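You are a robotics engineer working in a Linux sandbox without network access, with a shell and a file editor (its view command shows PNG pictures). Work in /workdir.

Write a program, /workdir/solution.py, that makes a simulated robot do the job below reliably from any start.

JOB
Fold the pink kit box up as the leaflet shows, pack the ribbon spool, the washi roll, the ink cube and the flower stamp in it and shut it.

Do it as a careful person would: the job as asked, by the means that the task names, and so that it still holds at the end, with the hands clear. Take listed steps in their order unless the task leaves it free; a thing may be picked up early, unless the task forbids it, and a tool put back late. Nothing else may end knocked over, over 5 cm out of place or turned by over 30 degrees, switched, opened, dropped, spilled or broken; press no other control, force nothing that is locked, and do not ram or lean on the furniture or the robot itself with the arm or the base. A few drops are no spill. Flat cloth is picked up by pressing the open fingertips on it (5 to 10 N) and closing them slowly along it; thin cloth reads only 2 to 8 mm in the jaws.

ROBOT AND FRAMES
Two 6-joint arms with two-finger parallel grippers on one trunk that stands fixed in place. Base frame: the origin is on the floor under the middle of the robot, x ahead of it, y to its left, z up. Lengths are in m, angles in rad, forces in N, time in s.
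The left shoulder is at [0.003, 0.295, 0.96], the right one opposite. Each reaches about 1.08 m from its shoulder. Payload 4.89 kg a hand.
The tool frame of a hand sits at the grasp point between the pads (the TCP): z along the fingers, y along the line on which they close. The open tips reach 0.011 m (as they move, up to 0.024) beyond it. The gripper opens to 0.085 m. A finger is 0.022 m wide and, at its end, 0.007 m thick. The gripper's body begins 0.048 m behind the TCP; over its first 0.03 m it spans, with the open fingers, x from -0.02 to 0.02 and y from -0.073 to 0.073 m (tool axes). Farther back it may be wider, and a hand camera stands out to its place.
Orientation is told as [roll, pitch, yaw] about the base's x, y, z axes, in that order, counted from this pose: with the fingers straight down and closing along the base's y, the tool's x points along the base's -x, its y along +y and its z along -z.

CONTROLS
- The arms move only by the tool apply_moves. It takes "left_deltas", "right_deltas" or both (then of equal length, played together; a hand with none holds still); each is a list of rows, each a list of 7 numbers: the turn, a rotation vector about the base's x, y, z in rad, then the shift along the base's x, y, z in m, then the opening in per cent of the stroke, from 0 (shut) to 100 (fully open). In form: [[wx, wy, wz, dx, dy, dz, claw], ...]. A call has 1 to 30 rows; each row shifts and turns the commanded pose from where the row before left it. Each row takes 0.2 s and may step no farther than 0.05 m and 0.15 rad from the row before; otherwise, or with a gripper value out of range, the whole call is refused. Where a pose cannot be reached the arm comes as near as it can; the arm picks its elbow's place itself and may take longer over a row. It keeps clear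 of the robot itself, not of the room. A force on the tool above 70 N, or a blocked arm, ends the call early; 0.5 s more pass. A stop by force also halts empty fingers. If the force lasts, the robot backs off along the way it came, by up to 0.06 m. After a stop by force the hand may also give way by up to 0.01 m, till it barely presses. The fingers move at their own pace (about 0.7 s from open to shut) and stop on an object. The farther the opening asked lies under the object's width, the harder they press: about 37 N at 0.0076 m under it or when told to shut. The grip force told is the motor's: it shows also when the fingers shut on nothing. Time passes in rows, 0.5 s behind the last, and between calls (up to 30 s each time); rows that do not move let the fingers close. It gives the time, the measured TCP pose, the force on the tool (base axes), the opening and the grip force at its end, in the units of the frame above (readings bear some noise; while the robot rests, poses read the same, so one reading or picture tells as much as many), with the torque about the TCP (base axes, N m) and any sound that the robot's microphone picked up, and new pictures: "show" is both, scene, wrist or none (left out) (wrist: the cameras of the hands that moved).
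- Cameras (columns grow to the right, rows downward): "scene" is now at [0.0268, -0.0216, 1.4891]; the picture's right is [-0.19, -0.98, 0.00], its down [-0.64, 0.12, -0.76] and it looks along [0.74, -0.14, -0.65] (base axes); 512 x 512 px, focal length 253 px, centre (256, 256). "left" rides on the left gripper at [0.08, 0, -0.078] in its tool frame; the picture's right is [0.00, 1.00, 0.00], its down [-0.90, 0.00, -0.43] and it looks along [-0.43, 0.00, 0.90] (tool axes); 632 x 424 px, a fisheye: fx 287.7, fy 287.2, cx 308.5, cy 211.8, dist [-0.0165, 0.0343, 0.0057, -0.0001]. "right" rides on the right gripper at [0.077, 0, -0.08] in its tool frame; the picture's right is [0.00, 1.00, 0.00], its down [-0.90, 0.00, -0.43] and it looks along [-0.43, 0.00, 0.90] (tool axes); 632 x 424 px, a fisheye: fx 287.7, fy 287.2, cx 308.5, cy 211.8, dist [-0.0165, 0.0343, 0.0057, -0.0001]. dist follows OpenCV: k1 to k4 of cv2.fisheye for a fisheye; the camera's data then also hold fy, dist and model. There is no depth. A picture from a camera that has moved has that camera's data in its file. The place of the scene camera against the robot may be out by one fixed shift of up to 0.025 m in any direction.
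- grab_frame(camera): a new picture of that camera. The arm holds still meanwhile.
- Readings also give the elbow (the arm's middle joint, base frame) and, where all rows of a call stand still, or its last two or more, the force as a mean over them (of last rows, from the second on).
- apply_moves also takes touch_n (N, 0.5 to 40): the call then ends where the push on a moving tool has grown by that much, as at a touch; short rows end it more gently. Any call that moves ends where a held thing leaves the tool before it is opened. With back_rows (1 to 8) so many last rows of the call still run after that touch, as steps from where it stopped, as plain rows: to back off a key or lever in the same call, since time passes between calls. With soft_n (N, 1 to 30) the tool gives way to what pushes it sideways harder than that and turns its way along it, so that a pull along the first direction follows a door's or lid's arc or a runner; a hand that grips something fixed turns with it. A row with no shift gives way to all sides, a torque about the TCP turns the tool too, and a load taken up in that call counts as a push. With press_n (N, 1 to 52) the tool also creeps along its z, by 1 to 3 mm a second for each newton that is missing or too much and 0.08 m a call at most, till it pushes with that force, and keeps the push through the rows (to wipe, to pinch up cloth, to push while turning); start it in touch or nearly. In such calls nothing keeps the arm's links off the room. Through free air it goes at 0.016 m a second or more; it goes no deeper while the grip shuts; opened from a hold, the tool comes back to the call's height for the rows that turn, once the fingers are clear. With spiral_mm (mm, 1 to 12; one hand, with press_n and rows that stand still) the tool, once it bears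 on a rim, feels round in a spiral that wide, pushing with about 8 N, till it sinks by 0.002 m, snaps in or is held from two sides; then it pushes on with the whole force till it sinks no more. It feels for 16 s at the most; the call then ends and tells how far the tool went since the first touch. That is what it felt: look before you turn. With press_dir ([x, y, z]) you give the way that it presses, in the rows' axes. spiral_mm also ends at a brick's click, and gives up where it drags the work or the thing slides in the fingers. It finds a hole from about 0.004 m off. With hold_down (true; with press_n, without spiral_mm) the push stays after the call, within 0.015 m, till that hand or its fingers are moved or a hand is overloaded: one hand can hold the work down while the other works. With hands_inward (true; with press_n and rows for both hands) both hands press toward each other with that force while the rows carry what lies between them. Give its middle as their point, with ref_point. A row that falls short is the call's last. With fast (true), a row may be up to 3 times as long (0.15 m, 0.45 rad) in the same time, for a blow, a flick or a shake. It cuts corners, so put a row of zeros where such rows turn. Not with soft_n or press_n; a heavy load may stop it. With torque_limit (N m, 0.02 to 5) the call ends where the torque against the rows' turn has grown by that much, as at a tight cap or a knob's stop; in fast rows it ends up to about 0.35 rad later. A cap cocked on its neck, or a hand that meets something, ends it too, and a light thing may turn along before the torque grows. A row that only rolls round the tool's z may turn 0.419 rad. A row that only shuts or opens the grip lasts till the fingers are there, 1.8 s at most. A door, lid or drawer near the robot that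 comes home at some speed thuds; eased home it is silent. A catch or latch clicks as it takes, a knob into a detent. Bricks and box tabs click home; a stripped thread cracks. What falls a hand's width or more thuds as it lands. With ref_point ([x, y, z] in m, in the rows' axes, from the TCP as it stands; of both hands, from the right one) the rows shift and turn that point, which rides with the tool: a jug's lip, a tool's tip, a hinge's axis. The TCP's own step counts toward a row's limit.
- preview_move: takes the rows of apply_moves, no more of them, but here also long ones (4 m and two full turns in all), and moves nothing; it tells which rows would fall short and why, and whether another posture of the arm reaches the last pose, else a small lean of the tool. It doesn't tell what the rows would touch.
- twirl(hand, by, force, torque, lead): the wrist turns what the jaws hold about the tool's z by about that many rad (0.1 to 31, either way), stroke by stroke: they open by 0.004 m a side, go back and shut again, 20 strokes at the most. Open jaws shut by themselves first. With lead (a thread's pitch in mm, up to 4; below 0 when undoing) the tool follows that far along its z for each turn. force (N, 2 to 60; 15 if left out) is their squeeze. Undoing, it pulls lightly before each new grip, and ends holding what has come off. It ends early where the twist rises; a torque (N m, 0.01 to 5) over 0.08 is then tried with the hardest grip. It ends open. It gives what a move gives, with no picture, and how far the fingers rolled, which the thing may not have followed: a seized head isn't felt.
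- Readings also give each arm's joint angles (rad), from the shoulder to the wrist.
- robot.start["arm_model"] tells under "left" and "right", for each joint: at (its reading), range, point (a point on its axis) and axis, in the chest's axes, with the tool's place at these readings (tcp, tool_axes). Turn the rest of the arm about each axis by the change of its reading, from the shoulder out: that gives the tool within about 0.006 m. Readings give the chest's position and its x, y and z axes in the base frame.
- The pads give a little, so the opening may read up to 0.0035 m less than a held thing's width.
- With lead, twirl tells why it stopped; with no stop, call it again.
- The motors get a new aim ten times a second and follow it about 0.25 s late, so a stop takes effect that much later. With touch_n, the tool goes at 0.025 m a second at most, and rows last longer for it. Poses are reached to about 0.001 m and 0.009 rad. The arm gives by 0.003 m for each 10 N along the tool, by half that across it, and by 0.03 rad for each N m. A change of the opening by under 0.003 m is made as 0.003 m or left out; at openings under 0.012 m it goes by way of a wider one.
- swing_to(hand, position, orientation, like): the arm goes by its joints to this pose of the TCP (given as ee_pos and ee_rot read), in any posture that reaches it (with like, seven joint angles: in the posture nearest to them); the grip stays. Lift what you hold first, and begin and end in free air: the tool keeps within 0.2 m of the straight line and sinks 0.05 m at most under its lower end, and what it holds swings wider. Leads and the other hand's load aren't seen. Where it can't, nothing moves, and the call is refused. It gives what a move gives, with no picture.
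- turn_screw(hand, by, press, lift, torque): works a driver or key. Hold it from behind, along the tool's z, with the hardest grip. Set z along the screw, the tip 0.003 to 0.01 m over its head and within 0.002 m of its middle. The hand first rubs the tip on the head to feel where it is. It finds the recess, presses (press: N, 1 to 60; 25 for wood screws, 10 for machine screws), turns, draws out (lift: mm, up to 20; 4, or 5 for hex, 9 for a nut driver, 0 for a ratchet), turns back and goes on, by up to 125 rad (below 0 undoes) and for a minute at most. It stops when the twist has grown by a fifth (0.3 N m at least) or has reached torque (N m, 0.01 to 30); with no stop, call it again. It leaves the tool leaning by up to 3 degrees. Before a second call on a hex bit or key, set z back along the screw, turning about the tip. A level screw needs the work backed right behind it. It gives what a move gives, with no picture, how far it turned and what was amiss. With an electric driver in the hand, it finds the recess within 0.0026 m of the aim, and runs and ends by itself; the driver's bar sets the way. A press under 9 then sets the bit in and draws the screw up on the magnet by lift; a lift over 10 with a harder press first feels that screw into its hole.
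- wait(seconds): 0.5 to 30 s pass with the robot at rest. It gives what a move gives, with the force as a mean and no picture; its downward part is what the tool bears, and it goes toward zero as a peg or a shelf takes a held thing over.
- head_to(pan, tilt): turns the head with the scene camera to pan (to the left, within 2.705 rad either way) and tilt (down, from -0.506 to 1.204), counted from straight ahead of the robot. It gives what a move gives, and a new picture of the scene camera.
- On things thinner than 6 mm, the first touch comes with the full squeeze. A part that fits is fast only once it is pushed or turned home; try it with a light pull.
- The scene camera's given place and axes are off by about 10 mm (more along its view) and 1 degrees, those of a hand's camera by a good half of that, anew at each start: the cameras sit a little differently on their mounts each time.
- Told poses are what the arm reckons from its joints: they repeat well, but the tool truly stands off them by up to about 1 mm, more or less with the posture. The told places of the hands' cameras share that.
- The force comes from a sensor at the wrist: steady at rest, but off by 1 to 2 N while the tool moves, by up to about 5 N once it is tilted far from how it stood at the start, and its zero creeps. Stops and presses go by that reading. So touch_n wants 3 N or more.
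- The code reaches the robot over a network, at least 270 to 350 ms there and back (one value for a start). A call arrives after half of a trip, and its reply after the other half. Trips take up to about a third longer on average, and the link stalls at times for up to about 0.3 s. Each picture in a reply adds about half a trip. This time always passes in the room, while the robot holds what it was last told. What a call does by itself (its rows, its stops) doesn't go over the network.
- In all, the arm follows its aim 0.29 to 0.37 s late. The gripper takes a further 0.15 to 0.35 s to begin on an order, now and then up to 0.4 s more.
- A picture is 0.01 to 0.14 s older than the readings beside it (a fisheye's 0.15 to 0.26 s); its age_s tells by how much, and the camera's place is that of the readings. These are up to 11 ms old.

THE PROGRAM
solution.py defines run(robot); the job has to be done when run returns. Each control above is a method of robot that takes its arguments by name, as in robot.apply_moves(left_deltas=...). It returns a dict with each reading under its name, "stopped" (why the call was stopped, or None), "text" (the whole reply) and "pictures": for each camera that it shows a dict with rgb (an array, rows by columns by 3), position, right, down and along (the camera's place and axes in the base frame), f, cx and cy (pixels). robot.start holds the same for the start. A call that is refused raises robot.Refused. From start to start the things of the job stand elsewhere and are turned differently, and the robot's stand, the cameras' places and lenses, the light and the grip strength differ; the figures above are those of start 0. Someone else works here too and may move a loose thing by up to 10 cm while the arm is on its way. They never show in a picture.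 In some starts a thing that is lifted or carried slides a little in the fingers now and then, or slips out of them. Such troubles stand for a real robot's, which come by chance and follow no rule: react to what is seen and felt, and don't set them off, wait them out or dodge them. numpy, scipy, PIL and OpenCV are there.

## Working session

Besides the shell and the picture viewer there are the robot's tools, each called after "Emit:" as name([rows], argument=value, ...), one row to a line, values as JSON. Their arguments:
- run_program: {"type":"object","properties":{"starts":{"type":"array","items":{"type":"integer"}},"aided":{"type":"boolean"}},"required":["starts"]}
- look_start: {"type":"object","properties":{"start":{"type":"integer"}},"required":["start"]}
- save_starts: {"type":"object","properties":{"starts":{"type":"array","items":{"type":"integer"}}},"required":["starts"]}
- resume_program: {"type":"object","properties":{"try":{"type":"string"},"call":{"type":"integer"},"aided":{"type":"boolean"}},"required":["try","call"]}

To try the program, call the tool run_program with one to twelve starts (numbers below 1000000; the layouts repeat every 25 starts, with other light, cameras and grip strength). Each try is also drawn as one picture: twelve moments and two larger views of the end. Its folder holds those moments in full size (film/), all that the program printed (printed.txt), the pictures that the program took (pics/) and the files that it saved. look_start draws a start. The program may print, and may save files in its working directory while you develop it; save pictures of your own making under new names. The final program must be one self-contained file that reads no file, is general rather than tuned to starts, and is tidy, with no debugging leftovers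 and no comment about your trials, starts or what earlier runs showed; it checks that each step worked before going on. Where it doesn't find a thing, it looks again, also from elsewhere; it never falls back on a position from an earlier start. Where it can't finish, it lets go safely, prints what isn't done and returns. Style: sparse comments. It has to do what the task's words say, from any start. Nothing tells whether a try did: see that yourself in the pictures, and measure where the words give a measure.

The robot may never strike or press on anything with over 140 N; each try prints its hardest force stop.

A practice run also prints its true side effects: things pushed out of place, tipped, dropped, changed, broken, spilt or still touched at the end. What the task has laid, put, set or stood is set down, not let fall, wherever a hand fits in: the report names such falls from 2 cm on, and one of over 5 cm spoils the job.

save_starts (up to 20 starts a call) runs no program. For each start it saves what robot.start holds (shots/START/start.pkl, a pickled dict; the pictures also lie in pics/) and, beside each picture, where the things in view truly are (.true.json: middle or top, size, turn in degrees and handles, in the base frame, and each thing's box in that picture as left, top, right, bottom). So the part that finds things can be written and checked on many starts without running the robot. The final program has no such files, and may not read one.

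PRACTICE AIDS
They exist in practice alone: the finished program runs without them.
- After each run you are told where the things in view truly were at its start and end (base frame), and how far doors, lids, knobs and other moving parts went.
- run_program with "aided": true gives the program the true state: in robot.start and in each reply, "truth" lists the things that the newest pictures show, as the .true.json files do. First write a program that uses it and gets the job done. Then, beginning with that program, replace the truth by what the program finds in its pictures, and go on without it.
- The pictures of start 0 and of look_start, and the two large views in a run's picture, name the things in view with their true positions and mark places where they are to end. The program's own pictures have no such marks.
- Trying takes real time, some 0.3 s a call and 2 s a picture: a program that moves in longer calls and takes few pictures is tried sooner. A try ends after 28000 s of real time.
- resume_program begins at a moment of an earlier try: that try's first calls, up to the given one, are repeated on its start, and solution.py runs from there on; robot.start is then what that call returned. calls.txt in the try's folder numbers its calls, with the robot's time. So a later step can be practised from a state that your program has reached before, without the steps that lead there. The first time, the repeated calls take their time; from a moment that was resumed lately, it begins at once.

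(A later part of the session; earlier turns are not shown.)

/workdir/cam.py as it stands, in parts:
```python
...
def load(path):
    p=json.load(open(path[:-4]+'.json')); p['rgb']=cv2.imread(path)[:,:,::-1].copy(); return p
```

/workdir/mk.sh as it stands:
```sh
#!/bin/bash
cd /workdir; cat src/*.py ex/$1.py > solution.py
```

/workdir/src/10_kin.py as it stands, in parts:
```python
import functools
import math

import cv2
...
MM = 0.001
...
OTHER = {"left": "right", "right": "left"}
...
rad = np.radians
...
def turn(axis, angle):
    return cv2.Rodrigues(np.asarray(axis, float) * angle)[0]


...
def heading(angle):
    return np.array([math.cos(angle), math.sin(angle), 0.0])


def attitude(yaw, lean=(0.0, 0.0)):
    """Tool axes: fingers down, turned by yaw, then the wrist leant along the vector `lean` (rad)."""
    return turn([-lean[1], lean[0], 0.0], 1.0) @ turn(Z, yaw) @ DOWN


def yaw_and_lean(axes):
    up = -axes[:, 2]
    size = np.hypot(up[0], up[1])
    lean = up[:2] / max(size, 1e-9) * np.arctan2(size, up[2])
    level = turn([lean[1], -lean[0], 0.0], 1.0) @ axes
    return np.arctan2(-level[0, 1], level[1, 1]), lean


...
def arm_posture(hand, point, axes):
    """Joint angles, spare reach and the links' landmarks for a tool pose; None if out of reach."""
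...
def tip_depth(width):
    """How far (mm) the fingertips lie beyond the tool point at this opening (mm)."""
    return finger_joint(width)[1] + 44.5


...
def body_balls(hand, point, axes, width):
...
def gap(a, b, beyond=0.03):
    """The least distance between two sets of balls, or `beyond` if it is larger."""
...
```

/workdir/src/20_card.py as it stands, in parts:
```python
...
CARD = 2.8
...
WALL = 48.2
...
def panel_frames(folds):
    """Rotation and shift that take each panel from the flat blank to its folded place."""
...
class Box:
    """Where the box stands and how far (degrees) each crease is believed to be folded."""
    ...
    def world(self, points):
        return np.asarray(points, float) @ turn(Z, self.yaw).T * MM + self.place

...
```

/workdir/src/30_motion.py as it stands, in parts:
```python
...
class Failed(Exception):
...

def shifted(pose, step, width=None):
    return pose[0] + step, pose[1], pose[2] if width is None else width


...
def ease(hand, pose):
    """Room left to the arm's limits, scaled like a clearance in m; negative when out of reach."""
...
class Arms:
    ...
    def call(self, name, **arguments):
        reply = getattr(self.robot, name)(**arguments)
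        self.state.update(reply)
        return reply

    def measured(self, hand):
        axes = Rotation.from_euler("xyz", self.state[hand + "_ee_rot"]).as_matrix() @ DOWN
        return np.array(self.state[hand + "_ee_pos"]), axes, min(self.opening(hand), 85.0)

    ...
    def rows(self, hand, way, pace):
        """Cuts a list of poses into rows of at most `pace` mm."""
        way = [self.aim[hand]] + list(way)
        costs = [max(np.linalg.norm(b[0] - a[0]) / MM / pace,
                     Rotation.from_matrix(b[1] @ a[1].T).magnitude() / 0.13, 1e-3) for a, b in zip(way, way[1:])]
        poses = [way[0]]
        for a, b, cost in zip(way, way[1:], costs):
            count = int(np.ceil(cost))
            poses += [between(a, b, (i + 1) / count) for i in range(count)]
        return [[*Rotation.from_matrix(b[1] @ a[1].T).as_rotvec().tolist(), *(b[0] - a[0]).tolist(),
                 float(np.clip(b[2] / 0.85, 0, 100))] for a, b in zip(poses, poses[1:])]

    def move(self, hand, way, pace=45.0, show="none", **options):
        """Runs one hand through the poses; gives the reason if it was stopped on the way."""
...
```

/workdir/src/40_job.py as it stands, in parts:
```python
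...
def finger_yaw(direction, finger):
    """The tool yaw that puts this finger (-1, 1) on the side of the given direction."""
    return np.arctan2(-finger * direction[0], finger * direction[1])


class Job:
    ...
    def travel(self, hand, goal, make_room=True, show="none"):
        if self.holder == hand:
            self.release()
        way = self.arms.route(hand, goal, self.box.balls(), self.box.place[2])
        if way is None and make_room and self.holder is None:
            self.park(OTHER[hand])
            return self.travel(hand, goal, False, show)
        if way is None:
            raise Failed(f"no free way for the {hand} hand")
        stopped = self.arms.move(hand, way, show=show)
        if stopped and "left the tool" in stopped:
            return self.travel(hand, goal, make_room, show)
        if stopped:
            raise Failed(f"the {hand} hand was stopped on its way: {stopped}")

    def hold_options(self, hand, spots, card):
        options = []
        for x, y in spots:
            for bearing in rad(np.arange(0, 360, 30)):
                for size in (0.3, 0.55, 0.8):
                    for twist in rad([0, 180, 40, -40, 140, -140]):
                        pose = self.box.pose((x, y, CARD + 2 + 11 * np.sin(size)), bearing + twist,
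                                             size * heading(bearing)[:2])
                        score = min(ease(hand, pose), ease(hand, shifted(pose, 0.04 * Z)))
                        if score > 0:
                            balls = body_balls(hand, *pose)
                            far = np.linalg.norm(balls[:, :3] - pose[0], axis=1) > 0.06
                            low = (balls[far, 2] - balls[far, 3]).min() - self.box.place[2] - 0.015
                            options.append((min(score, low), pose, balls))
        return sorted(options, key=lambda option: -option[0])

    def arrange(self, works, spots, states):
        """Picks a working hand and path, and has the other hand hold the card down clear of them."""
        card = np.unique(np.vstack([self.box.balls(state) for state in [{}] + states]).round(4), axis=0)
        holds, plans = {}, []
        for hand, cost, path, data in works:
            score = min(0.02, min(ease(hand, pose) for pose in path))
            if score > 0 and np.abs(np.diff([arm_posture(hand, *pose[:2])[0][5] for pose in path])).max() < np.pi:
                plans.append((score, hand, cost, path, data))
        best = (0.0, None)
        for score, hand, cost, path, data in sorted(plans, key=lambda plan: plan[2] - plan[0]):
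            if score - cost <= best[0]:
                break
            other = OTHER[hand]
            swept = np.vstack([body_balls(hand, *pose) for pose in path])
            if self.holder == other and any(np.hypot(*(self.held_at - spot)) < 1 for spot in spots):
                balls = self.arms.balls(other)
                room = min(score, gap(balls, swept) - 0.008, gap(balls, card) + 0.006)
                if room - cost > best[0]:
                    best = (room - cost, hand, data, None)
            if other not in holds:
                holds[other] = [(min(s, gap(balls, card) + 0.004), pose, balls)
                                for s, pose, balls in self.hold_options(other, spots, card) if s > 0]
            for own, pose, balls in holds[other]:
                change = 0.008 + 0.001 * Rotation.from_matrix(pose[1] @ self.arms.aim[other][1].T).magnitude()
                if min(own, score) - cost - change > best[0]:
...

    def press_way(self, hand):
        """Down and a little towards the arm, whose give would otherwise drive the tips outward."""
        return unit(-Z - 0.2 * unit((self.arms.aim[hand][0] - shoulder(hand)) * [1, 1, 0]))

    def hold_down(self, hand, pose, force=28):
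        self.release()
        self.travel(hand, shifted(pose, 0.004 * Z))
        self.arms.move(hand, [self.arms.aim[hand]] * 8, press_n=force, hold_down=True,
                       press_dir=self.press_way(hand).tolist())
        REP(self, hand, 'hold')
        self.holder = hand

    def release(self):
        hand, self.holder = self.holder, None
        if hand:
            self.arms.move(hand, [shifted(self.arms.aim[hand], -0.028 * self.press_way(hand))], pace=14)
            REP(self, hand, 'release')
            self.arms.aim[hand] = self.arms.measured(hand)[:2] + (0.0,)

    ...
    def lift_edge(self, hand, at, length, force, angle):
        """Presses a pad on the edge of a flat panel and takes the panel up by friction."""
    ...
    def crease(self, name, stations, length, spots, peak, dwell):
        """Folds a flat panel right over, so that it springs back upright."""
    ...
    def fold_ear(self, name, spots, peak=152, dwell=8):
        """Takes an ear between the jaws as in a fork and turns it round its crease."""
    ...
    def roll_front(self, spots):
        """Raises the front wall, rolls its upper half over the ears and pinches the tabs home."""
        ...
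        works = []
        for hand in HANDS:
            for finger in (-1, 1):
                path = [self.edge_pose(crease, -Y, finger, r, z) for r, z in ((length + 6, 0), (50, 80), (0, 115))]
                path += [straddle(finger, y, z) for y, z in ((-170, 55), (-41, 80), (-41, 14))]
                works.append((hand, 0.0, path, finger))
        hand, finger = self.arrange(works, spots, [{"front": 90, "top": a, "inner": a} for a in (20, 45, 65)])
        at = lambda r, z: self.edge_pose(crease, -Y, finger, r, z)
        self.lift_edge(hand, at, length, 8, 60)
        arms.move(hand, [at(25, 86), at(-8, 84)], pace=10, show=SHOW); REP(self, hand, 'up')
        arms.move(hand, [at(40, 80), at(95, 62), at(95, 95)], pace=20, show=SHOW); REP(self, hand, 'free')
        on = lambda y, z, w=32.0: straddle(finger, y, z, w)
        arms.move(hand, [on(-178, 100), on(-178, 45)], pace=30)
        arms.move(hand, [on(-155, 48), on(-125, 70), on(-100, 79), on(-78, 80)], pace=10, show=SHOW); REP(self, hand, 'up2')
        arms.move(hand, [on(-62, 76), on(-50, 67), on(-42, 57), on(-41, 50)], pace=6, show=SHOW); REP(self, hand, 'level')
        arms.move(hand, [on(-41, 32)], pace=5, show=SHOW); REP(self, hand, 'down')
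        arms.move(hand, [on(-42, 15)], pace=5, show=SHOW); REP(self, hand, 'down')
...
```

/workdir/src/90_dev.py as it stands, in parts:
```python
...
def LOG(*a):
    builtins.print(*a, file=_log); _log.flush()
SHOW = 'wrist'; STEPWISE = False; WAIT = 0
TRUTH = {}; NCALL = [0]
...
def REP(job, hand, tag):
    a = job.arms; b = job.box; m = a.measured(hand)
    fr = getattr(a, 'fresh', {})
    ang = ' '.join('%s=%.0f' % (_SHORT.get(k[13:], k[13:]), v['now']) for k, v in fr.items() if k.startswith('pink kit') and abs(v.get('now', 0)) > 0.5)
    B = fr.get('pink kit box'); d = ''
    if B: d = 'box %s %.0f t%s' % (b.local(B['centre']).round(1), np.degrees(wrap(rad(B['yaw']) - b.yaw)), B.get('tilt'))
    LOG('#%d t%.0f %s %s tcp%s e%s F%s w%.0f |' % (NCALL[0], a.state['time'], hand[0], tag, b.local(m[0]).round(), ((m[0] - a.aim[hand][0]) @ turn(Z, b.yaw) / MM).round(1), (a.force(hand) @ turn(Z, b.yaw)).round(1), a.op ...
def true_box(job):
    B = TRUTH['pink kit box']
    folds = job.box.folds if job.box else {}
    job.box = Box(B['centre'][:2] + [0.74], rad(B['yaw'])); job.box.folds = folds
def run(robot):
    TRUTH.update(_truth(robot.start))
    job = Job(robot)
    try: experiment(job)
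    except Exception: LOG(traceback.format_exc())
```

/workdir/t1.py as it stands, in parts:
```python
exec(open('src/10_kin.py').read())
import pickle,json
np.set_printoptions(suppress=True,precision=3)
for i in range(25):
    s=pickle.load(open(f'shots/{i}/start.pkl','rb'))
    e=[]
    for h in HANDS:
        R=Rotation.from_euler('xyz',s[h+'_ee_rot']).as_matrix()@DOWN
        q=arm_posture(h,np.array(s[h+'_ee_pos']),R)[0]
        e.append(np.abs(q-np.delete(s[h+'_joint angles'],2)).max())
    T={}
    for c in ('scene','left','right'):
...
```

```bash
cd /workdir; cat runs/013_start16/log.txt | tail -3 | cut -c1-3000; grep -v 'STOP stopped in row.*as much' runs/013_start12/log.txt | cut -c1-175
```

```text
every row is in reach
every row is in reach
[(-47, 129, 29, '0.0'), (-44, 90, 27, '0.0'), (-44, 128, 28, '0.0'), (-43, 86, 28, '0.0'), (-43, 128, 28, '0.0'), (-41, 30, 30, '0.0'), (-41, 30, 87, '0.0'), (-41, 30, 119, '0.0'), (-41, 96, 29, '0.0'), (-41, 122, 29, '0.0'), (-41, 130, 30, '0.0'), (-40, 28, 130, '0.0'), (-40, 49, 30, '0.0'), (-40, 102, 28, '0.0'), (-39, 122, 28, '0.0'), (-39, 122, 30, '0.0'), (-38, 30, 119, '0.0'), (-38, 122, 30, '0.0'), (-37, 122, 30, '0.0'), (-36, 47, 30, '0.0'), (-35, 29, 30, '0.0'), (-35, 30, 130, '0.0'), (-35, 58, 30, '0.0'), (-35, 61, 30, '0.0'), (-35, 92, 29, '0.0'), (-34, 30, 83, '0.0'), (-34, 30, 130, '0.0'), (-33, 30, 29, '0.0'), (-32, 128, 28, '0.0'), (-31, 30, 29, '0.0'), (-31, 58, 30, '0.0'), (-30, 62, 29, '0.0'), (-30, 130, 30, '0.0'), (-29, 30, 30, '0.0'), (-29, 105, 30, '0.0'), (-29, 130, 29, '0.0'), (-28, 60, 29, '0.0'), (-27, 95, 29, '0.0'), (-27, 103, 30, '0.0'), (-27, 128, 30, '0.0'), (-26, 38, 29, '0.0'), (-26, 96, 30, '0.0'), (-25, 95, 28, '0.0'), (-25, 129, 28, '0.0'), (-24, 30, 28, '0.0'), (-24, 130, 30, '0.0'),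 (-22, 97, 128, '0.0'), (-21, 29, 130, '0.0'), (-21, 82, 28, '0.0'), (-20, 90, 28, '0.0'), (-20, 94, 30, '0.0'), (-20, 128, 27, '0.0'), (-19, 30, 91, '0.0'), (-19, 128, 27, '0.0'), (-19, 128, 28, '0.0'), (-18, 32, 30, '0.0'), (-17, 130, 121, '0.0'), (-12, 48, 130, '0.0'), (-10, 28, 130, '0.0'), (-9, 128, 26, '0.0'), (-8, 128, 26, '0.0'), (-7, 98, 28, '0.0'), (-7, 128, 26, '0.0'), (-6, 128, 27, '0.0'), (-2, 130, 26, '0.0'), (0, 130, 26, '0.0'), (1, 130, 26, '0.0')]
plan right (array([-81.6, -30. ,   0. ]), 1) 0.0104 (array([ 6., 56., 31.]), np.float64(0.21), array([0.34, 0.43]))
#2 t8 l hold tcp[ 5. 57. 28.] e[0. 0. 0.] F[ 0.3 -4.  27.5] w0 |  
#4 t16 r touch -0.4 tcp[-109.  -30.   22.] e[0. 0. 0.] F[0.1 0.2 0.2] w60 |  
#5 t18 r in tcp[-99. -30.  21.] e[-2.3  0.3  0.2] F[-8.   0.1  1.4] w61 |  
#6 t19 r in tcp[-98. -30.  21.] e[-3.4  0.2 -0.3] F[-10.8  -0.6   2.7] w62 |  
#7 t23 r arc tcp[-72. -30.  63.] e[-1.8  0.4  2.2] F[-7.9 -0.4  6.7] w62 | Ls=62 box [2.  0.3 1. ] 1 t0
#8 t25 r over tcp[-30. -30.  44.] e[0.1 0.3 2.7] F[-2.5 -0.2  7.6] w61 | Ls=136 Lfe=-2 Lbe=-2 box [2.  0.3 1. ] 1 t0
#9 t41 r waited tcp[-30. -30.  43.] e[0.3 0.4 2.2] F[-1.8  0.3  7.2] w61 |  
#10 t45 r free tcp[-75. -30.  84.] e[ 0.1  0.2 -0.2] F[ 0.5  0.3 -0.5] w60 | Ls=81 Lfe=-1 Lbe=-1 box [2.  0.3 1. ] 1 t0
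plan right (array([ 81.6, -30. ,   0. ]), -1) 0.0094 (array([-6., 56., 31.]), np.float64(-1.19), array([-0.21,  0.51]))
#11 t47 l release tcp[ 7. 56. 42.] e[ -2.6   1.3 -13.8] F[ 1.1 -1.2  1. ] w0 |  
#13 t54 l hold tcp[-7. 56. 29.] e[0. 0. 0.] F[ 3.7 -3.9 27.4] w0 |  
#15 t60 r touch -0.7 tcp[108. -30.  22.] e[0. 0. 0.] F[0.4 0.5 1.2] w60 |  
#16 t62 r in tcp[100. -31.  22.] e[ 3.4 -1.4  0.9] F[10.7 -1.7 -0.8] w62 |  
#17 t63 r in tcp[ 99. -31.  22.] e[ 3.4 -1.4  1.1] F[12.4 -2.9 -0.2] w62 |  
#18 t67 r arc tcp[ 74. -31.  63.] e[ 2.7 -1.2  2.8] F[ 6.8 -2.4  3.6] w61 | Rs=61 Lbe=-1 Ls=81 box [-1.3  1.8  1. ] 0 t0
#19 t69 r over tcp[ 31. -29.  42.] e[2.3 0.5 4.6] F[ 5.5 -0.4  9.1] w62 | Rs=139 Rfe=-7 Rbe=-7 Lbe=-1 Ls=81 box [-1.3  1.8  1. ] 0 t0
#20 t85 r waited tcp[ 30. -29.  41.] e[1.3 0.6 3.6] F[ 4.  -0.4  7. ] w62 |  
#21 t89 r free tcp[ 76. -30.  84.] e[ 0.6  0.5 -0.2] F[-0.3 -0.3 -1. ] w60 | Rs=85 Lbe=-1 Rfe=-6 Ls=81 Rbe=-5 box [-1.3  1.8  1. ] 0 t0
plan right 4.71238898038469 0.012 (array([ -6., 106.,  31.]), np.float64(-1.19), array([-0.21,  0.51]))
#22 t92 l release tcp[-5. 55. 41.] e[ -2.6   0.8 -15.3] F[ 0.2 -0.6 -0.7] w0 |  
#24 t97 l hold tcp[ -8. 106.  29.] e[0. 0. 0.] F[ 1.5 -4.5 29.3] w0 |  
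#26 t106 r fork tcp[ -82. -100.   48.] e[-0.   1.9 -0.8] F[-0.7 -0.5 -0.2] w6 | Lfe=5 lid=1 Lbe=-1 Rbe=-5 Ls=86 box [-1.1  0.9  2. ] 0 t0
#27 t110 r ear90 tcp[-44. -62.  48.] e[ 0.   1.2 -0.7] F[ 0.1 -1.2  0. ] w6 | Lfe=90 lid=1 Lbe=-1 Ls=88 Rbe=-5 box [-1.1  0.9  1. ] 0 t0
#28 t113 r peak tcp[-64. -28.  47.] e[-0.4  1.9 -1.1] F[ 1.4  1.  -1.2] w7 | Lfe=148 Ls=83 lid=1 Lbe=-1 Rbe=-5 box [-1.1  0.9  2. ] 0 t0
#30 t126 r free tcp[-44. -63.  98.] e[-0.2  1.3 -1.2] F[ 0.4  0.2 -0.6] w22 | Lfe=88 lid=1 Lbe=-1 Rbe=-5 Ls=82 box [-1.1  0.9  1. ] 0 t0
plan right 1.5707963267948966 0.02 None
#32 t134 r fork tcp[  82. -100.   48.] e[ 0.1  1.6 -0.1] F[ 1.  -0.1 -0.5] w7 | lid=1 Lbe=-1 Rbe=-5 Rs=86 box [-1.1  0.9  1. ] 0 t0
#33 t138 r ear90 tcp[ 44. -61.  48.] e[ 0.   1.5 -0.8] F[-0.1 -1.  -0.1] w7 | Rfe=89 Rs=89 lid=1 Lbe=-1 Rbe=-5 Lfe=88 box [-1.1  0.9  1. ] 0 t0
#34 t141 r peak tcp[ 63. -29.  48.] e[-0.8  1.3 -0.3] F[-0.3 -0.  -0.4] w7 | Rfe=147 Rs=83 lid=1 Lbe=-1 Rbe=-5 Lfe=88 box [-1.1  0.9  1. ] 0 t0
#36 t154 r free tcp[ 44. -63.  99.] e[-0.1  1.5 -0.6] F[ 0.4  0.2 -0.8] w22 | Rfe=87 lid=1 Lbe=-1 Rbe=-5 Rs=82 Lfe=88 box [-1.1  0.9  1. ] 0 t0
plan right 1.5707963267948966 0.012 (array([ -6., 211.,  31.]), np.float64(-1.19), array([-0.21,  0.51]))
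#37 t157 l release tcp[ -6. 106.  41.] e[ -3.    1.1 -15.5] F[ 0.6 -0.4 -0.7] w0 |  
#39 t161 l hold tcp[ -8. 211.  29.] e[0. 0. 0.] F[ 3.  -3.1 28.5] w0 |  
#41 t168 r fork tcp[-82. 104.  48.] e[-0.6  2.6 -0.1] F[-0.3  0.1  0. ] w6 | Lbe=4 Ls=85 Rbe=-5 Lfe=87 Rs=82 box [-1.3  1.8  2. ] 0 t0
#42 t172 r ear90 tcp[-44.  65.  49.] e[-0.   1.8  0.2] F[0.1 1.2 0.7] w6 | Lbe=88 Ls=88 Lfe=87 Rbe=-5 Rs=82 box [-1.3  1.8  2. ] 0 t0
#43 t175 r peak tcp[-64.  32.  48.] e[ 0.2  1.9 -0.2] F[ 1.5 -0.3 -0.5] w7 | Lbe=146 Ls=84 Lfe=87 Rs=82 box [-1.3  1.8  2. ] 0 t1
#45 t188 r free tcp[-44.  67.  99.] e[-0.5  2.  -0.4] F[ 0.5 -0.1 -0.5] w22 | Lbe=87 Ls=82 Lfe=87 Rbe=-5 Rs=82 box [-1.3  1.8  2. ] 0 t0
plan left 4.71238898038469 0.0117 (array([   7., -140.,   31.]), np.float64(-0.14), array([ 0.3 , -0.04]))
#46 t190 l release tcp[ -5. 210.  42.] e[ -3.   -0.  -14.2] F[ 0.  -0.2 -0.3] w0 |  
#48 t196 r hold tcp[   6. -138.   28.] e[0. 0. 0.] F[-1.7 -0.8 28.5] w0 |  
#50 t203 l fork tcp[ 82. 102.  49.] e[0.8 1.  0.9] F[-0.2 -0.1  0.2] w6 | Rfe=87 Lfe=87 Rs=86 box [-1.3  1.8  2. ] 0 t0
#51 t207 l ear90 tcp[44. 63. 49.] e[0.5 0.3 0.2] F[-0.6  0.8  0.3] w6 | Rbe=90 in=1 top=-1 Rs=89 Rfe=87 Lfe=87 Lbe=87 box [-1.3  1.8  2. ] 0 t0
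#52 t210 l peak tcp[64. 30. 48.] e[-0.2 -0.  -0.2] F[-0.6  0.3 -0.1] w6 | Rbe=149 in=1 top=-1 Rs=83 Rfe=87 Lfe=87 Lbe=87 Ls=82 box [-1.3  1.8  2. ] 0 t0
#54 t223 l free tcp[44. 66. 99.] e[ 0.5  0.8 -0.4] F[-0.2 -0.8 -0.3] w22 | in=1 top=-1 Rbe=88 Rfe=87 Lfe=87 Rs=82 Lbe=87 box [-1.3  1.8  2. ] 0 t0
plan right -1 0.0038 (array([-6., 36., 31.]), np.float64(-0.49), array([-0.21,  0.51]))
#55 t226 r release tcp[   8. -137.   42.] e[ -2.7  -1.5 -13.3] F[-0.6 -0.8 -1.6] w0 |  
#57 t231 l hold tcp[-7. 37. 28.] e[0. 0. 0.] F[ 4.2 -4.1 27.7] w0 |  
#59 t237 r touch -0.1 tcp[  -0. -146.   22.] e[0. 0. 0.] F[-0.6 -0.4  0.2] w60 |  
#60 t239 r in tcp[  -0. -138.   22.] e[-0.3 -0.4  0.1] F[ 0.2 -1.7  1.3] w61 |  
#61 t240 r in tcp[   0. -137.   21.] e[ 0.2 -2.3 -0.4] F[ 1.2 -7.5  1.1] w61 |  
#62 t244 r arc tcp[  0. -85. 108.] e[ 0.3 -0.3 -0.1] F[-0.2 -0.2 -0.7] w60 | Lbe=87 Rbe=88 Ls=82 Rs=82 Rfe=87 Lfe=87 fr=1 top=-1 box [-1.4  2.8  1. ] 0 t0
#63 t246 r up tcp[ -0. -30. 105.] e[-0.1  0.8 -0.5] F[-0.4 -1.  -0.5] w60 | Lbe=87 Rbe=88 Ls=82 Rs=82 Rfe=87 Lfe=87 fr=1 top=-1 box [-1.4  2.8  1. ] 0 t0
#64 t249 r free tcp[   0. -133.  116.] e[ 0.5  0.1 -0.3] F[ 0.  -0.2 -1. ] w60 | Lbe=87 Rbe=88 Ls=82 Rs=82 Lfe=87 top=-1 Rfe=87 fr=1 box [-1.4  2.8  1. ] 0 t0
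#66 t255 r up2 tcp[  0. -94. 103.] e[ 0.   0.4 -0.3] F[-0.2 -1.  -0.5] w32 | Lbe=87 Rbe=88 Ls=82 Rfe=87 Rs=82 Lfe=87 fr=1 top=-1 box [-1.4  2.8  1. ] 0 t0
#67 t258 r level tcp[  0. -57.  73.] e[ 0.3  0.3 -0.6] F[ 0.2 -0.4 -0.1] w32 | Lbe=87 Rfe=87 Rbe=88 Lfe=87 fr=1 Ls=82 top=-1 Rs=82 box [-1.4  2.8  1. ] 0 t0
#68 t260 r down tcp[ -0. -57.  56.] e[-0.   0.2  0.5] F[ 0.2 -0.4  0. ] w32 | Lbe=87 Rfe=87 fr=1 Lfe=87 Rbe=88 top=-1 Ls=82 Rs=82 box [-1.4  2.8  1. ] 0 t0
#69 t262 r down tcp[  0. -57.  39.] e[0.2 1.  0. ] F[ 0.1 -0.5 -0.2] w32 | fr=1 Rfe=87 Lfe=87 Lbe=87 top=-1 Rbe=88 Ls=82 Rs=82 box [-1.4  2.8  1. ] 0 t0
#70 t264 r close tcp[  0. -57.  39.] e[0.5 0.8 0.1] F[ 0.2 -0.3 -0.4] w24 | fr=1 Rfe=87 Lfe=87 Lbe=87 top=-1 Rbe=88 Ls=82 Rs=82 box [-1.4  2.8  1. ] 0 t0
#71 t266 r close tcp[  0. -61.  39.] e[0.3 0.7 0. ] F[-0.1 -0.3 -0.7] w17 | fr=1 Rfe=87 Lfe=87 Lbe=87 top=-1 Rbe=88 Ls=82 Rs=82 box [-1.4  2.8  1. ] 0 t0
#72 t268 r pinch tcp[ -0. -63.  39.] e[-0.   0.4  0.2] F[ 0.2 -0.1 -0.5] w0 | fr=1 Rfe=87 Lfe=87 Lbe=87 top=-1 Rbe=88 Ls=82 Rs=82 box [-1.4  2.8  1. ] 0 t0
#73 t271 r open tcp[  0. -63.  39.] e[0.5 0.3 0.2] F[-0.1 -0.  -0.3] w30 | fr=1 Rfe=87 Lfe=87 Lbe=87 top=-1 Rbe=88 Ls=82 Rs=82 box [-1.4  2.8  1. ] 0 t0
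#74 t273 r free tcp[ -0. -63.  99.] e[-0.5  0.4 -0.2] F[ 0.4 -0.4 -1.2] w30 | Lbe=87 Rbe=88 Ls=82 Rfe=87 Lfe=87 Rs=82 fr=1 top=-1 box [-1.4  2.8  1. ] 0 t0
```

```bash
cd /workdir; python3 - <<'EOF'
p='src/40_job.py'; s=open(p).read()
a=s.index('    def hold_options('); b=s.index('    def press_way(')
s=s[:a]+'''    def hold_options(self, hand, spots, card):
        """Ways to stand the shut fingers on the spots, each with its clearance, pose and balls."""
        options = []
        for spot in spots:
            near = card[np.linalg.norm(card[:, :3] - self.box.world(spot), axis=1) > 0.025]
            twists = [0, 180] if spot[2] > CARD else [0, 180, 40, -40, 140, -140]
            for bearing, size, twist in itertools.product(rad(range(0, 360, 30)), (0.3, 0.55, 0.8), rad(twists)):
                lean = heading(bearing)
                middle = spot + 11 * abs(np.cos(twist)) * (Z * np.sin(size) - lean * np.cos(size))
                pose = self.box.pose(middle + 2 * Z, bearing + twist, size * lean[:2])
                score = min(ease(hand, pose), ease(hand, shifted(pose, 0.04 * Z)))
                if score > 0:
                    balls = body_balls(hand, *pose)
                    far = np.linalg.norm(balls[:, :3] - pose[0], axis=1) > 0.06
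                    low = (balls[far, 2] - balls[far, 3]).min() - self.box.place[2] - 0.015
                    options.append((min(score, low, gap(balls, near) + 0.002), spot, pose, balls))
        return [option for option in options if option[0] > 0]

    def arrange(self, works, spots, states):
        """Picks a working hand and path, and has the other hand hold the card down clear of them."""
        card = np.unique(np.vstack([self.box.balls(state) for state in [{}] + states]).round(4), axis=0)
        spots = [tuple(spot) + (CARD,) * (3 - len(spot)) for spot in spots]
        holds, plans = {}, []
        for hand, cost, path, data in works:
            score = min(0.02, min(ease(hand, pose) for pose in path))
            if score > 0 and np.abs(np.diff([arm_posture(hand, *pose[:2])[0][5] for pose in path])).max() < np.pi:
                plans.append((score, hand, cost, path, data))
        best = (-1.0, None)
        for score, hand, cost, path, data in sorted(plans, key=lambda plan: plan[2] - plan[0]):
            if score - cost <= best[0]:
                break
            other = OTHER[hand]
            swept = np.vstack([body_balls(hand, *pose) for pose in path])
            if other not in holds:
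                holds[other] = self.hold_options(other, spots, card)
            options = holds[other]
            if self.holder == other and self.held_at in spots:
                near = card[np.linalg.norm(card[:, :3] - self.box.world(self.held_at), axis=1) > 0.025]
                balls = self.arms.balls(other)
                options = [(gap(balls, near) + 0.004, self.held_at, None, balls)] + options
            for own, spot, pose, balls in options:
                change = cost if pose is None else cost + 0.008 + 0.001 * angle_between(pose, self.arms.aim[other])
                if min(own, score) - change > best[0]:
                    room = min(own, score, gap(balls, swept) - 0.006)
                    if room > 0 and room - change > best[0]:
                        best = (room - change, hand, data, spot, pose)
        if best[1] is None:
            raise Failed("the hands cannot both get at the card")
        _, hand, data, spot, hold = best
        LOG('plan', hand, data, round(best[0], 4), spot, hold and (round(yaw_and_lean(hold[1])[0], 2), yaw_and_lean(hold[1])[1].round(2)))
        if hold is not None:
            self.hold_down(OTHER[hand], hold)
            self.held_at = spot
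        return hand, data

'''+s[b:]
s=s.replace("self.lift_edge(hand, at, length, 8, 60)","self.lift_edge(hand, at, length, FRONT_FORCE, 60)")
s=s.replace('''            raise Failed(f"the {hand} hand was stopped on its way: {stopped}")
''','''            raise Failed(f"the {hand} hand was stopped on its way: {stopped}")
        self.arms.aim[hand] = self.arms.measured(hand)[:2] + (goal[2],)
''')
s=s.replace("            REP(self, hand, 'release')\n","")
s+='''    def lid_pose(self, folds, point, yaw, lean, width, finger=0):
        """A tool pose given on the flat lid, carried along as back wall and lid are folded."""
        rotation, shift = panel_frames({"back": folds[0], "lid": folds[1]})["lid"]
        axes = turn(Z, self.box.yaw) @ rotation @ attitude(yaw, lean)
        tip = np.array([0, finger * width / 2, tip_depth(width)]) * MM
        return self.box.world(rotation @ point + shift) - axes @ tip, axes, width

    def raise_back(self, spots):
        """Takes the lid by a wing and stands the back wall up."""
        def at(angle, grip, width=0.0, away=0.0):
            side, yaw, slant = grip
            return self.lid_pose((angle, angle / 9), np.array([77 * side, 176, 18]) + away * (Y * np.sin(slant) + Z * np.cos(slant)),
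                                 yaw, (0, slant), width)

        works = [(hand, 0.0, [at(0, grip, 30, 50)] + [at(a, grip, 30) for a in (0, 30, 55, 75, 91)] + [at(55, grip, 30, 50)], grip)
                 for hand in HANDS for grip in itertools.product((-1, 1), rad([90, 270]), rad([45, 58]))]
        works = [work for work in works if body_balls(work[0], *work[2][1]) is not None
                 and body_balls(work[0], *work[2][1])[-4:, 2].min() > self.box.place[2] + 0.04]
        hand, grip = self.arrange(works, spots, [{"back": a, "lid": 10} for a in (60, 90)])
        arms = self.arms
        self.travel(hand, at(0, grip, 30, 50))
        arms.move(hand, [at(0, grip, 30)] + [at(0, grip)] * 5, pace=20, show=SHOW); REP(self, hand, 'grip')
        arms.move(hand, [at(a, grip) for a in range(5, 61, 5)], show=SHOW); REP(self, hand, '60')
        arms.move(hand, [at(a, grip) for a in np.linspace(65, 91, 6)], show=SHOW); REP(self, hand, '91')
        arms.call("wait", seconds=8)
        arms.move(hand, [at(a, grip) for a in np.linspace(85, 55, 6)] + [at(55, grip, 30)] * 3 + [at(55, grip, 30, 50)], show=SHOW); REP(self, hand, 'free')
        self.box.folds.update(back=54, lid=0)

    def shut_lid(self, spots):
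        arms = self.arms

        def at(back, lid, finger, reach=104.0, sink=0.0):
            rotation, shift = panel_frames({"back": back, "lid": lid})["lid"]
            point = rotation @ [0, 114.7 + reach, -sink] + shift
            return self.box.pose(point, finger_yaw(Y, finger), (0, 0.1), 85.0, finger)

        def behind(back, lid, finger, away=0.0):
            return shifted(at(back, lid, finger, 123), self.box.world(Y * away - 14 * Z) - self.box.place)

        def stroke(finger):
            return ([behind(b, l, finger) for b, l in ((54, 0), (62, 3), (70, 8), (76, 14))]
                    + [at(b, l, finger, 109) for b, l in ((80, 22), (84, 32), (86, 44), (87, 55))])

        works = [(hand, 0.0, [behind(54, 0, finger, 25)] + stroke(finger), finger) for hand in HANDS for finger in (-1, 1)]
        hand, finger = self.arrange(works, spots, [{"back": 87, "lid": a} for a in (20, 40, 55)])
        self.travel(hand, behind(54, 0, finger, 25))
        for pose in stroke(finger)[1::2]:
            arms.move(hand, [pose], pace=15, show=SHOW); REP(self, hand, 'shutting')
        other = self.holder
        self.release()
        arms.move(other, [shifted(arms.aim[other], self.box.world(-70 * Y + 30 * Z) - self.box.place)], show=SHOW); REP(self, other, 'away')
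        for b, l in ((87, 65), (87, 72), (88, 78), (89, 84), (90, 90)):
            arms.move(hand, [at(b, l, finger, 109)], pace=6, show=SHOW); REP(self, hand, 'shutting')
        arms.move(hand, [at(90, 90, finger, 111, -5)], pace=3, show=SHOW); REP(self, hand, 'press')
        arms.call("wait", seconds=12)
        arms.move(hand, [at(90, 90, finger, 111, 70)], pace=10, show=SHOW); REP(self, hand, 'off')
        arms.call("wait", seconds=5); arms.call("grab_frame", camera=hand); REP(self, hand, 'later')

'''
open(p,'w').write(s)
p='src/30_motion.py'; s=open(p).read()
s=s.replace('''def shifted(''','''def angle_between(a, b):
    return math.acos(min(max((np.sum(a[1] * b[1]) - 1) / 2, -1), 1))


def shifted(''')
s=s.replace('''        costs = [max(np.linalg.norm(b[0] - a[0]) / MM / pace,
                     Rotation.from_matrix(b[1] @ a[1].T).magnitude() / 0.13, 1e-3) for a, b in zip(way, way[1:])]''','''        costs = [max(np.linalg.norm(b[0] - a[0]) / MM / pace, angle_between(a, b) / 0.13, 1e-3)
                 for a, b in zip(way, way[1:])]''')
open(p,'w').write(s)
p='src/10_kin.py'; s=open(p).read()
s=s.replace("import functools\n","import functools\nimport itertools\n")
open(p,'w').write(s)
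p='src/90_dev.py'; s=open(p).read()
s=s.replace("def run(robot):",'''import pickle
FRONT_FORCE = 12
def SAVE(job, tag):
    d = {k: v for k, v in job.__dict__.items() if k not in ('arms', 'box', 'eyes')}
    pickle.dump((NCALL[0], d, job.box.__dict__, job.arms.aim, TRUTH), open('ck_%s.pkl' % tag, 'wb'))
    LOG('CHECKPOINT', tag, NCALL[0])
def LOAD(job, run, tag):
    NCALL[0], d, b, job.arms.aim, t = pickle.load(open('/workdir/runs/%s/ck_%s.pkl' % (run, tag), 'rb'))
    job.__dict__.update(d); job.box = Box([0, 0, 0], 0); job.box.__dict__.update(b); TRUTH.update(t)
def run(robot):''')
open(p,'w').write(s)
EOF
cat > ex/f2.py <<'EOF'
def experiment(job):
    global FRONT_FORCE
    true_box(job)
    base=[(0,50),(0,-50),(0,0)]
    job.crease(("side",-1),(0,-30,30),WALL,base,148,[7])
    job.crease(("side",1),(0,-30,30),WALL,base,150,[7])
    true_box(job)
    spots=[(0,100),(0,150),(0,200),(0,-100),(0,-140)]
    for k in ("front ear","back ear"):
        for s in (-1,1): job.fold_ear((k,s),spots,dwell=5)
    true_box(job); SAVE(job,'ears')
    FRONT_FORCE={12:12,9:15,16:12}[START]
    job.roll_front([(0,45),(0,25),(-35,30),(35,30)])
    true_box(job); SAVE(job,'front')
    lid=[(0,125),(0,160),(0,225),(-30,130),(30,130)]
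    pk={12:160,9:170,16:180}[START]
    for s in (-1,1): job.crease(("wing",s),(195,),40,lid,pk,[6]); true_box(job)
    job.crease("flap",(0,-40,40),39.4,lid,pk+10,[6])
    true_box(job); SAVE(job,'lid')
    top=[(x,-63.3,51.1) for x in (0,-55,55)]
    job.raise_back(top)
    true_box(job); SAVE(job,'back')
    job.shut_lid(top)
EOF
./mk.sh f2; time python3 fake.py 12 9 16; for n in 12 9 16; do grep -v '^#' /tmp/fake_start$n/log.txt | grep -v 'STOP touch' | tail -12; done
```

```text
plan right 1.5707963267948966 0.012 (0, 200, 2.8) (np.float64(-1.19), array([-0.21,  0.51]))
plan left 4.71238898038469 0.0117 (0, -140, 2.8) (np.float64(-0.14), array([ 0.3 , -0.04]))
CHECKPOINT ears 60
plan right -1 0.0023 (0, 45, 2.8) (np.float64(-1.01), array([0.04, 0.3 ]))
CHECKPOINT front 83
plan left (array([-77., 195.,   0.]), -1) 0.0067 (30, 130, 2.8) (np.float64(1.43), array([-0.08, -0.54]))
plan left (array([ 77., 195.,   0.]), 1) 0.0084 (-30, 130, 2.8) (np.float64(1.43), array([-0.08, -0.54]))
plan left (array([ 40. , 237.6,   0. ]), 1) 0.0121 (-30, 130, 2.8) None
CHECKPOINT lid 122
plan left (-1, np.float64(1.5707963267948966), np.float64(0.7853981633974483)) 0.0099 (0, -63.3, 51.1) (np.float64(2.48), array([ 0.63, -0.49]))
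CHECKPOINT back 131
plan left 1 0.0058 (55, -63.3, 51.1) (np.float64(1.95), array([ 0.3 , -0.74]))
plan right 1.5707963267948966 0.012 (0, 200, 2.8) (np.float64(-1.33), array([-0.13,  0.53]))
plan right 4.71238898038469 0.0138 (0, 200, 2.8) None
CHECKPOINT ears 57
plan right -1 0.0028 (0, 45, 2.8) (np.float64(-1.15), array([0.08, 0.29]))
CHECKPOINT front 80
plan left (array([-77., 195.,   0.]), -1) 0.0067 (30, 130, 2.8) (np.float64(1.29), array([-0.15, -0.53]))
plan left (array([ 77., 195.,   0.]), 1) 0.0084 (-30, 130, 2.8) (np.float64(1.29), array([-0.15, -0.53]))
plan left (array([ 40. , 237.6,   0. ]), 1) 0.0121 (-30, 130, 2.8) None
CHECKPOINT lid 119
plan left (-1, np.float64(1.5707963267948966), np.float64(0.7853981633974483)) 0.0104 (55, -63.3, 51.1) (np.float64(2.34), array([ 0.56, -0.58]))
CHECKPOINT back 128
plan left 1 0.0148 (55, -63.3, 51.1) None
    try: experiment(job)
         ~~~~~~~~~~^^^^^
  File "solution.py", line 695, in experiment
    for s in (-1,1): job.crease(("wing",s),(195,),40,lid,pk,[6]); true_box(job)
                     ~~~~~~~~~~^^^^^^^^^^^^^^^^^^^^^^^^^^^^^^^^^
  File "solution.py", line 504, in crease
    hand, (point, finger) = self.arrange(works, spots, [{name: a} for a in (90, 130, 170)])
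                            ~~~~~~~~~~~~^^^^^^^^^^^^^^^^^^^^^^^^^^^^^^^^^^^^^^^^^^^^^^^^^^^
  File "solution.py", line 433, in arrange
    raise Failed("the hands cannot both get at the card")
Failed: the hands cannot both get at the card

real	0m39.201s
user	0m38.571s
sys	0m0.422s
```

```bash
cd /workdir; sed -i 's/16:12}/37:18}/; s/16:180}/37:180}/' ex/f2.py; ./mk.sh f2
```

```text
(no output)
```

Emit:
run_program(starts=[12,9,37], aided=true)

```text
start 12: the program ran to its end; ended at 255 s after 78 calls; force stops 1, the hardest at 81 N; side effects: none; picture: runs/014_start12/film.png
truly, at the start (base frame, m): pink kit box middle [0.76, -0.028, 0.741], turned -8.0 degrees; ribbon spool middle [0.84, -0.351, 0.754], turned -171.0 degrees; pink kit box inside top [0.76, -0.027, 0.743], turned -8.0 degrees; washi roll middle [0.764, -0.359, 0.752], turned -171.0 degrees; ink cube middle [0.83, -0.266, 0.754], turned -176.0 degrees; flower stamp middle [0.757, -0.274, 0.754], turned -176.0 degrees; pink kit box left back ear middle [0.668, 0.075, 0.741], turned to 0.0 degrees (shut 90.0, open 0.0); pink kit box left lid wing middle [0.69, 0.162, 0.741], turned to 0.0 degrees (shut 90.0, open 0.0); pink kit box left side middle [0.655, -0.014, 0.741], turned to -0.0 degrees (shut 90.0, open 0.0); pink kit box back wall middle [0.772, 0.062, 0.741], turned to -0.0 degrees (shut 90.0, open 0.0); pink kit box lid middle [0.784, 0.146, 0.741], turned to -0.0 degrees (shut 90.0, open 0.0); pink kit box left front ear middle [0.643, -0.106, 0.741], turned to -0.0 degrees (shut 90.0, open 0.0); pink kit box lid flap middle [0.795, 0.226, 0.741], turned to 0.0 degrees (shut 90.0, open 0.0); pink kit box inner wall middle [0.74, -0.172, 0.741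], turned to 0.0 degrees (shut 90.0, open 0.0); pink kit box wall top middle [0.744, -0.146, 0.741], turned to -0.0 degrees (shut 90.0, open 0.0); goods tray middle [0.797, -0.312, 0.746], turned -174.0 degrees
truly, at the end (base frame, m): pink kit box middle [0.759, -0.024, 0.741], turned -8.0 degrees; ribbon spool middle [0.84, -0.351, 0.754], turned -171.0 degrees; pink kit box inside top [0.76, -0.022, 0.743], turned -8.0 degrees; washi roll middle [0.764, -0.359, 0.752], turned -171.0 degrees; ink cube middle [0.83, -0.266, 0.754], turned -176.0 degrees; flower stamp middle [0.757, -0.274, 0.754], turned -176.0 degrees; pink kit box back wall middle [0.772, 0.066, 0.742], turned to 0.1 degrees (shut 90.0, open 0.0); pink kit box right back ear middle [0.827, 0.031, 0.77], turned to 88.1 degrees (shut 90.0, open 0.0); pink kit box left back ear middle [0.711, 0.049, 0.769], turned to 86.3 degrees (shut 90.0, open 0.0); pink kit box right side middle [0.844, -0.036, 0.765], turned to 80.0 degrees (shut 90.0, open 0.0); pink kit box lid middle [0.785, 0.151, 0.742], turned to -0.1 degrees (shut 90.0, open 0.0); pink kit box left side middle [0.675, -0.011, 0.765], turned to 80.9 degrees (shut 90.0, open 0.0); pink kit box right lid wing middle [0.879, 0.14, 0.742], turned to 0.1 degrees (shut 90.0, open 0.0); pink kit box left lid wing middle [0.692, 0.167, 0.742], turned to 0.1 degrees (shut 90.0, open 0.0); pink kit box right front ear middle [0.806, -0.097, 0.77], turned to 85.7 degrees (shut 90.0, open 0.0); pink kit box left front ear middle [0.694, -0.079, 0.77], turned to 88.6 degrees (shut 90.0, open 0.0)
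truly, parts that move: pink kit box left back ear turns from 90 (shut) to 0 (open) degrees: 0 at the start, -5.4 to 147.1 on the way, 86.3 at the end; pink kit box left lid wing turns from 90 (shut) to 0 (open) degrees: 0 at the start, 0 to 0.1 on the way, 0.1 at the end; pink kit box left side turns from 90 (shut) to 0 (open) degrees: -0 at the start, -0 to 137.1 on the way, 80.9 at the end; pink kit box back wall turns from 90 (shut) to 0 (open) degrees: -0 at the start, -0.2 to 0.3 on the way, 0.1 at the end; pink kit box lid turns from 90 (shut) to 0 (open) degrees: -0 at the start, -0.2 to 0.6 on the way, -0.1 at the end; pink kit box left front ear turns from 90 (shut) to 0 (open) degrees: -0 at the start, -5.4 to 151.8 on the way, 88.6 at the end; pink kit box lid flap turns from 90 (shut) to 0 (open) degrees: 0 at the start, 0 to 0.2 on the way, 0.2 at the end; pink kit box inner wall turns from 90 (shut) to 0 (open) degrees: 0 at the start, -1.3 to 0.8 on the way, -1.2 at the end

start 9: the program ran to its end; ended at 417 s after 128 calls; force stops 0; side effects: none; picture: runs/014_start9/film.png
truly, at the start (base frame, m): pink kit box middle [0.721, -0.096, 0.741], turned -16.0 degrees; ribbon spool middle [0.916, -0.493, 0.754], turned 177.0 degrees; pink kit box inside top [0.721, -0.095, 0.743], turned -16.0 degrees; washi roll middle [0.841, -0.486, 0.752], turned 177.0 degrees; ink cube middle [0.925, -0.407, 0.754], turned 172.0 degrees; flower stamp middle [0.851, -0.4, 0.754], turned 172.0 degrees; pink kit box left back ear middle [0.643, 0.019, 0.741], turned to 0.0 degrees (shut 90.0, open 0.0); pink kit box left side middle [0.619, -0.068, 0.741], turned to -0.0 degrees (shut 90.0, open 0.0); pink kit box left lid wing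 middle [0.677, 0.102, 0.741], turned to 0.0 degrees (shut 90.0, open 0.0); pink kit box back wall middle [0.745, -0.009, 0.741], turned to -0.0 degrees (shut 90.0, open 0.0); pink kit box left front ear middle [0.594, -0.157, 0.741], turned to -0.0 degrees (shut 90.0, open 0.0); pink kit box lid middle [0.768, 0.074, 0.741], turned to -0.0 degrees (shut 90.0, open 0.0); pink kit box lid flap middle [0.79, 0.152, 0.741], turned to 0.0 degrees (shut 90.0, open 0.0); pink kit box inner wall middle [0.682, -0.236, 0.741], turned to 0.0 degrees (shut 90.0, open 0.0); pink kit box front wall middle [0.697, -0.184, 0.741], turned to -0.0 degrees (shut 90.0, open 0.0); pink kit box wall top middle [0.689, -0.21, 0.741], turned to -0.0 degrees (shut 90.0, open 0.0)
truly, at the end (base frame, m): pink kit box middle [0.724, -0.101, 0.741], turned -14.0 degrees; ribbon spool middle [0.916, -0.493, 0.754], turned 177.0 degrees; pink kit box inside top [0.725, -0.1, 0.743], turned -14.0 degrees; washi roll middle [0.841, -0.486, 0.752], turned 177.0 degrees; ink cube middle [0.925, -0.407, 0.754], turned 172.0 degrees; flower stamp middle [0.851, -0.4, 0.754], turned 172.0 degrees; pink kit box right front ear middle [0.763, -0.178, 0.769], turned to 85.9 degrees (shut 90.0, open 0.0); pink kit box left front ear middle [0.655, -0.152, 0.769], turned to 86.1 degrees (shut 90.0, open 0.0); pink kit box inner wall middle [0.69, -0.242, 0.749], turned to -1.0 degrees (shut 90.0, open 0.0); pink kit box wall top middle [0.697, -0.216, 0.747], turned to -1.3 degrees (shut 90.0, open 0.0); pink kit box front wall middle [0.703, -0.19, 0.744], turned to 6.5 degrees (shut 90.0, open 0.0); pink kit box right side middle [0.806, -0.121, 0.766], turned to 83.4 degrees (shut 90.0, open 0.0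); pink kit box left side middle [0.642, -0.082, 0.765], turned to 81.8 degrees (shut 90.0, open 0.0); pink kit box right back ear middle [0.795, -0.052, 0.768], turned to 86.4 degrees (shut 90.0, open 0.0); pink kit box left back ear middle [0.683, -0.024, 0.769], turned to 85.5 degrees (shut 90.0, open 0.0); pink kit box back wall middle [0.744, -0.02, 0.758], turned to 43.7 degrees (shut 90.0, open 0.0)
truly, parts that move: pink kit box left back ear turns from 90 (shut) to 0 (open) degrees: 0 at the start, -9.8 to 147.7 on the way, 85.5 at the end; pink kit box left side turns from 90 (shut) to 0 (open) degrees: -0 at the start, -0 to 139.2 on the way, 81.8 at the end; pink kit box left lid wing turns from 90 (shut) to 0 (open) degrees: 0 at the start, 0 to 164.4 on the way, 89 at the end; pink kit box back wall turns from 90 (shut) to 0 (open) degrees: -0 at the start, -0.3 to 43.8 on the way, 43.7 at the end; pink kit box left front ear turns from 90 (shut) to 0 (open) degrees: -0 at the start, -9.8 to 147.4 on the way, 86.1 at the end; pink kit box lid turns from 90 (shut) to 0 (open) degrees: -0 at the start, -0.2 to 13.5 on the way, 0.6 at the end; pink kit box lid flap turns from 90 (shut) to 0 (open) degrees: 0 at the start, 0 to 172 on the way, 102.9 at the end; pink kit box inner wall turns from 90 (shut) to 0 (open) degrees: 0 at the start, -1.2 to 0 on the way, -1 at the end

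start 37: the program ran to its end; ended at 260 s after 78 calls; force stops 1, the hardest at 76 N; side effects: none; picture: runs/014_start37/film.png
truly, at the start (base frame, m): pink kit box middle [0.76, -0.028, 0.741], turned -8.0 degrees; ribbon spool middle [0.84, -0.351, 0.754], turned -171.0 degrees; pink kit box inside top [0.76, -0.027, 0.743], turned -8.0 degrees; washi roll middle [0.764, -0.359, 0.752], turned -171.0 degrees; ink cube middle [0.83, -0.266, 0.754], turned -176.0 degrees; flower stamp middle [0.757, -0.274, 0.754], turned -176.0 degrees; pink kit box left back ear middle [0.668, 0.075, 0.741], turned to 0.0 degrees (shut 90.0, open 0.0); pink kit box left side middle [0.655, -0.014, 0.741], turned to -0.0 degrees (shut 90.0, open 0.0); pink kit box left lid wing middle [0.69, 0.162, 0.741], turned to 0.0 degrees (shut 90.0, open 0.0); pink kit box left front ear middle [0.643, -0.106, 0.741], turned to -0.0 degrees (shut 90.0, open 0.0); pink kit box back wall middle [0.772, 0.062, 0.741], turned to -0.0 degrees (shut 90.0, open 0.0); pink kit box lid middle [0.784, 0.146, 0.741], turned to -0.0 degrees (shut 90.0, open 0.0); pink kit box lid flap middle [0.795, 0.226, 0.741], turned to 0.0 degrees (shut 90.0, open 0.0); pink kit box front wall middle [0.748, -0.118, 0.741], turned to -0.0 degrees (shut 90.0, open 0.0); pink kit box wall top middle [0.744, -0.146, 0.741], turned to -0.0 degrees (shut 90.0, open 0.0); pink kit box inner wall middle [0.74, -0.172, 0.741], turned to 0.0 degrees (shut 90.0, open 0.0)
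truly, at the end (base frame, m): pink kit box middle [0.759, -0.025, 0.741], turned -8.0 degrees; ribbon spool middle [0.84, -0.351, 0.754], turned -171.0 degrees; pink kit box inside top [0.759, -0.023, 0.743], turned -8.0 degrees; ink cube middle [0.83, -0.266, 0.754], turned -176.0 degrees; pink kit box back wall middle [0.772, 0.065, 0.742], turned to 0.2 degrees (shut 90.0, open 0.0); pink kit box right back ear middle [0.822, 0.032, 0.766], turned to 85.9 degrees (shut 90.0, open 0.0); pink kit box left back ear middle [0.713, 0.047, 0.766], turned to 86.4 degrees (shut 90.0, open 0.0); pink kit box right side middle [0.84, -0.036, 0.766], turned to 88.7 degrees (shut 90.0, open 0.0); pink kit box left side middle [0.677, -0.013, 0.766], turned to 88.7 degrees (shut 90.0, open 0.0); pink kit box lid middle [0.784, 0.15, 0.742], turned to -0.3 degrees (shut 90.0, open 0.0); pink kit box inner wall middle [0.75, -0.084, 0.767], turned to 99.8 degrees (shut 90.0, open 0.0); pink kit box wall top middle [0.75, -0.088, 0.79], turned to 79.2 degrees (shut 90.0, open 0.0); pink kit box front wall middle [0.749, -0.091, 0.766], turned to 89.5 degrees (shut 90.0, open 0.0); pink kit box right front ear middle [0.802, -0.095, 0.766], turned to 89.6 degrees (shut 90.0, open 0.0); pink kit box left front ear middle [0.697, -0.08, 0.766], turned to 89.6 degrees (shut 90.0, open 0.0); pink kit box right lid wing middle [0.878, 0.139, 0.742], turned to 0.1 degrees (shut 90.0, open 0.0)
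truly, parts that move: pink kit box left back ear turns from 90 (shut) to 0 (open) degrees: 0 at the start, -5.7 to 147.3 on the way, 86.4 at the end; pink kit box left side turns from 90 (shut) to 0 (open) degrees: -0 at the start, -0 to 137.3 on the way, 88.7 at the end; pink kit box left lid wing turns from 90 (shut) to 0 (open) degrees: 0 at the start, 0 to 0.1 on the way, 0.1 at the end; pink kit box left front ear turns from 90 (shut) to 0 (open) degrees: -0 at the start, -5.7 to 147.3 on the way, 89.6 at the end; pink kit box back wall turns from 90 (shut) to 0 (open) degrees: -0 at the start, -0.2 to 0.3 on the way, 0.2 at the end; pink kit box lid turns from 90 (shut) to 0 (open) degrees: -0 at the start, -0.3 to 0.6 on the way, -0.3 at the end; pink kit box lid flap turns from 90 (shut) to 0 (open) degrees: 0 at the start, 0 to 0.2 on the way, 0.2 at the end; pink kit box front wall turns from 90 (shut) to 0 (open) degrees: -0 at the start, -1.2 to 91.5 on the way, 89.5 at the end
```

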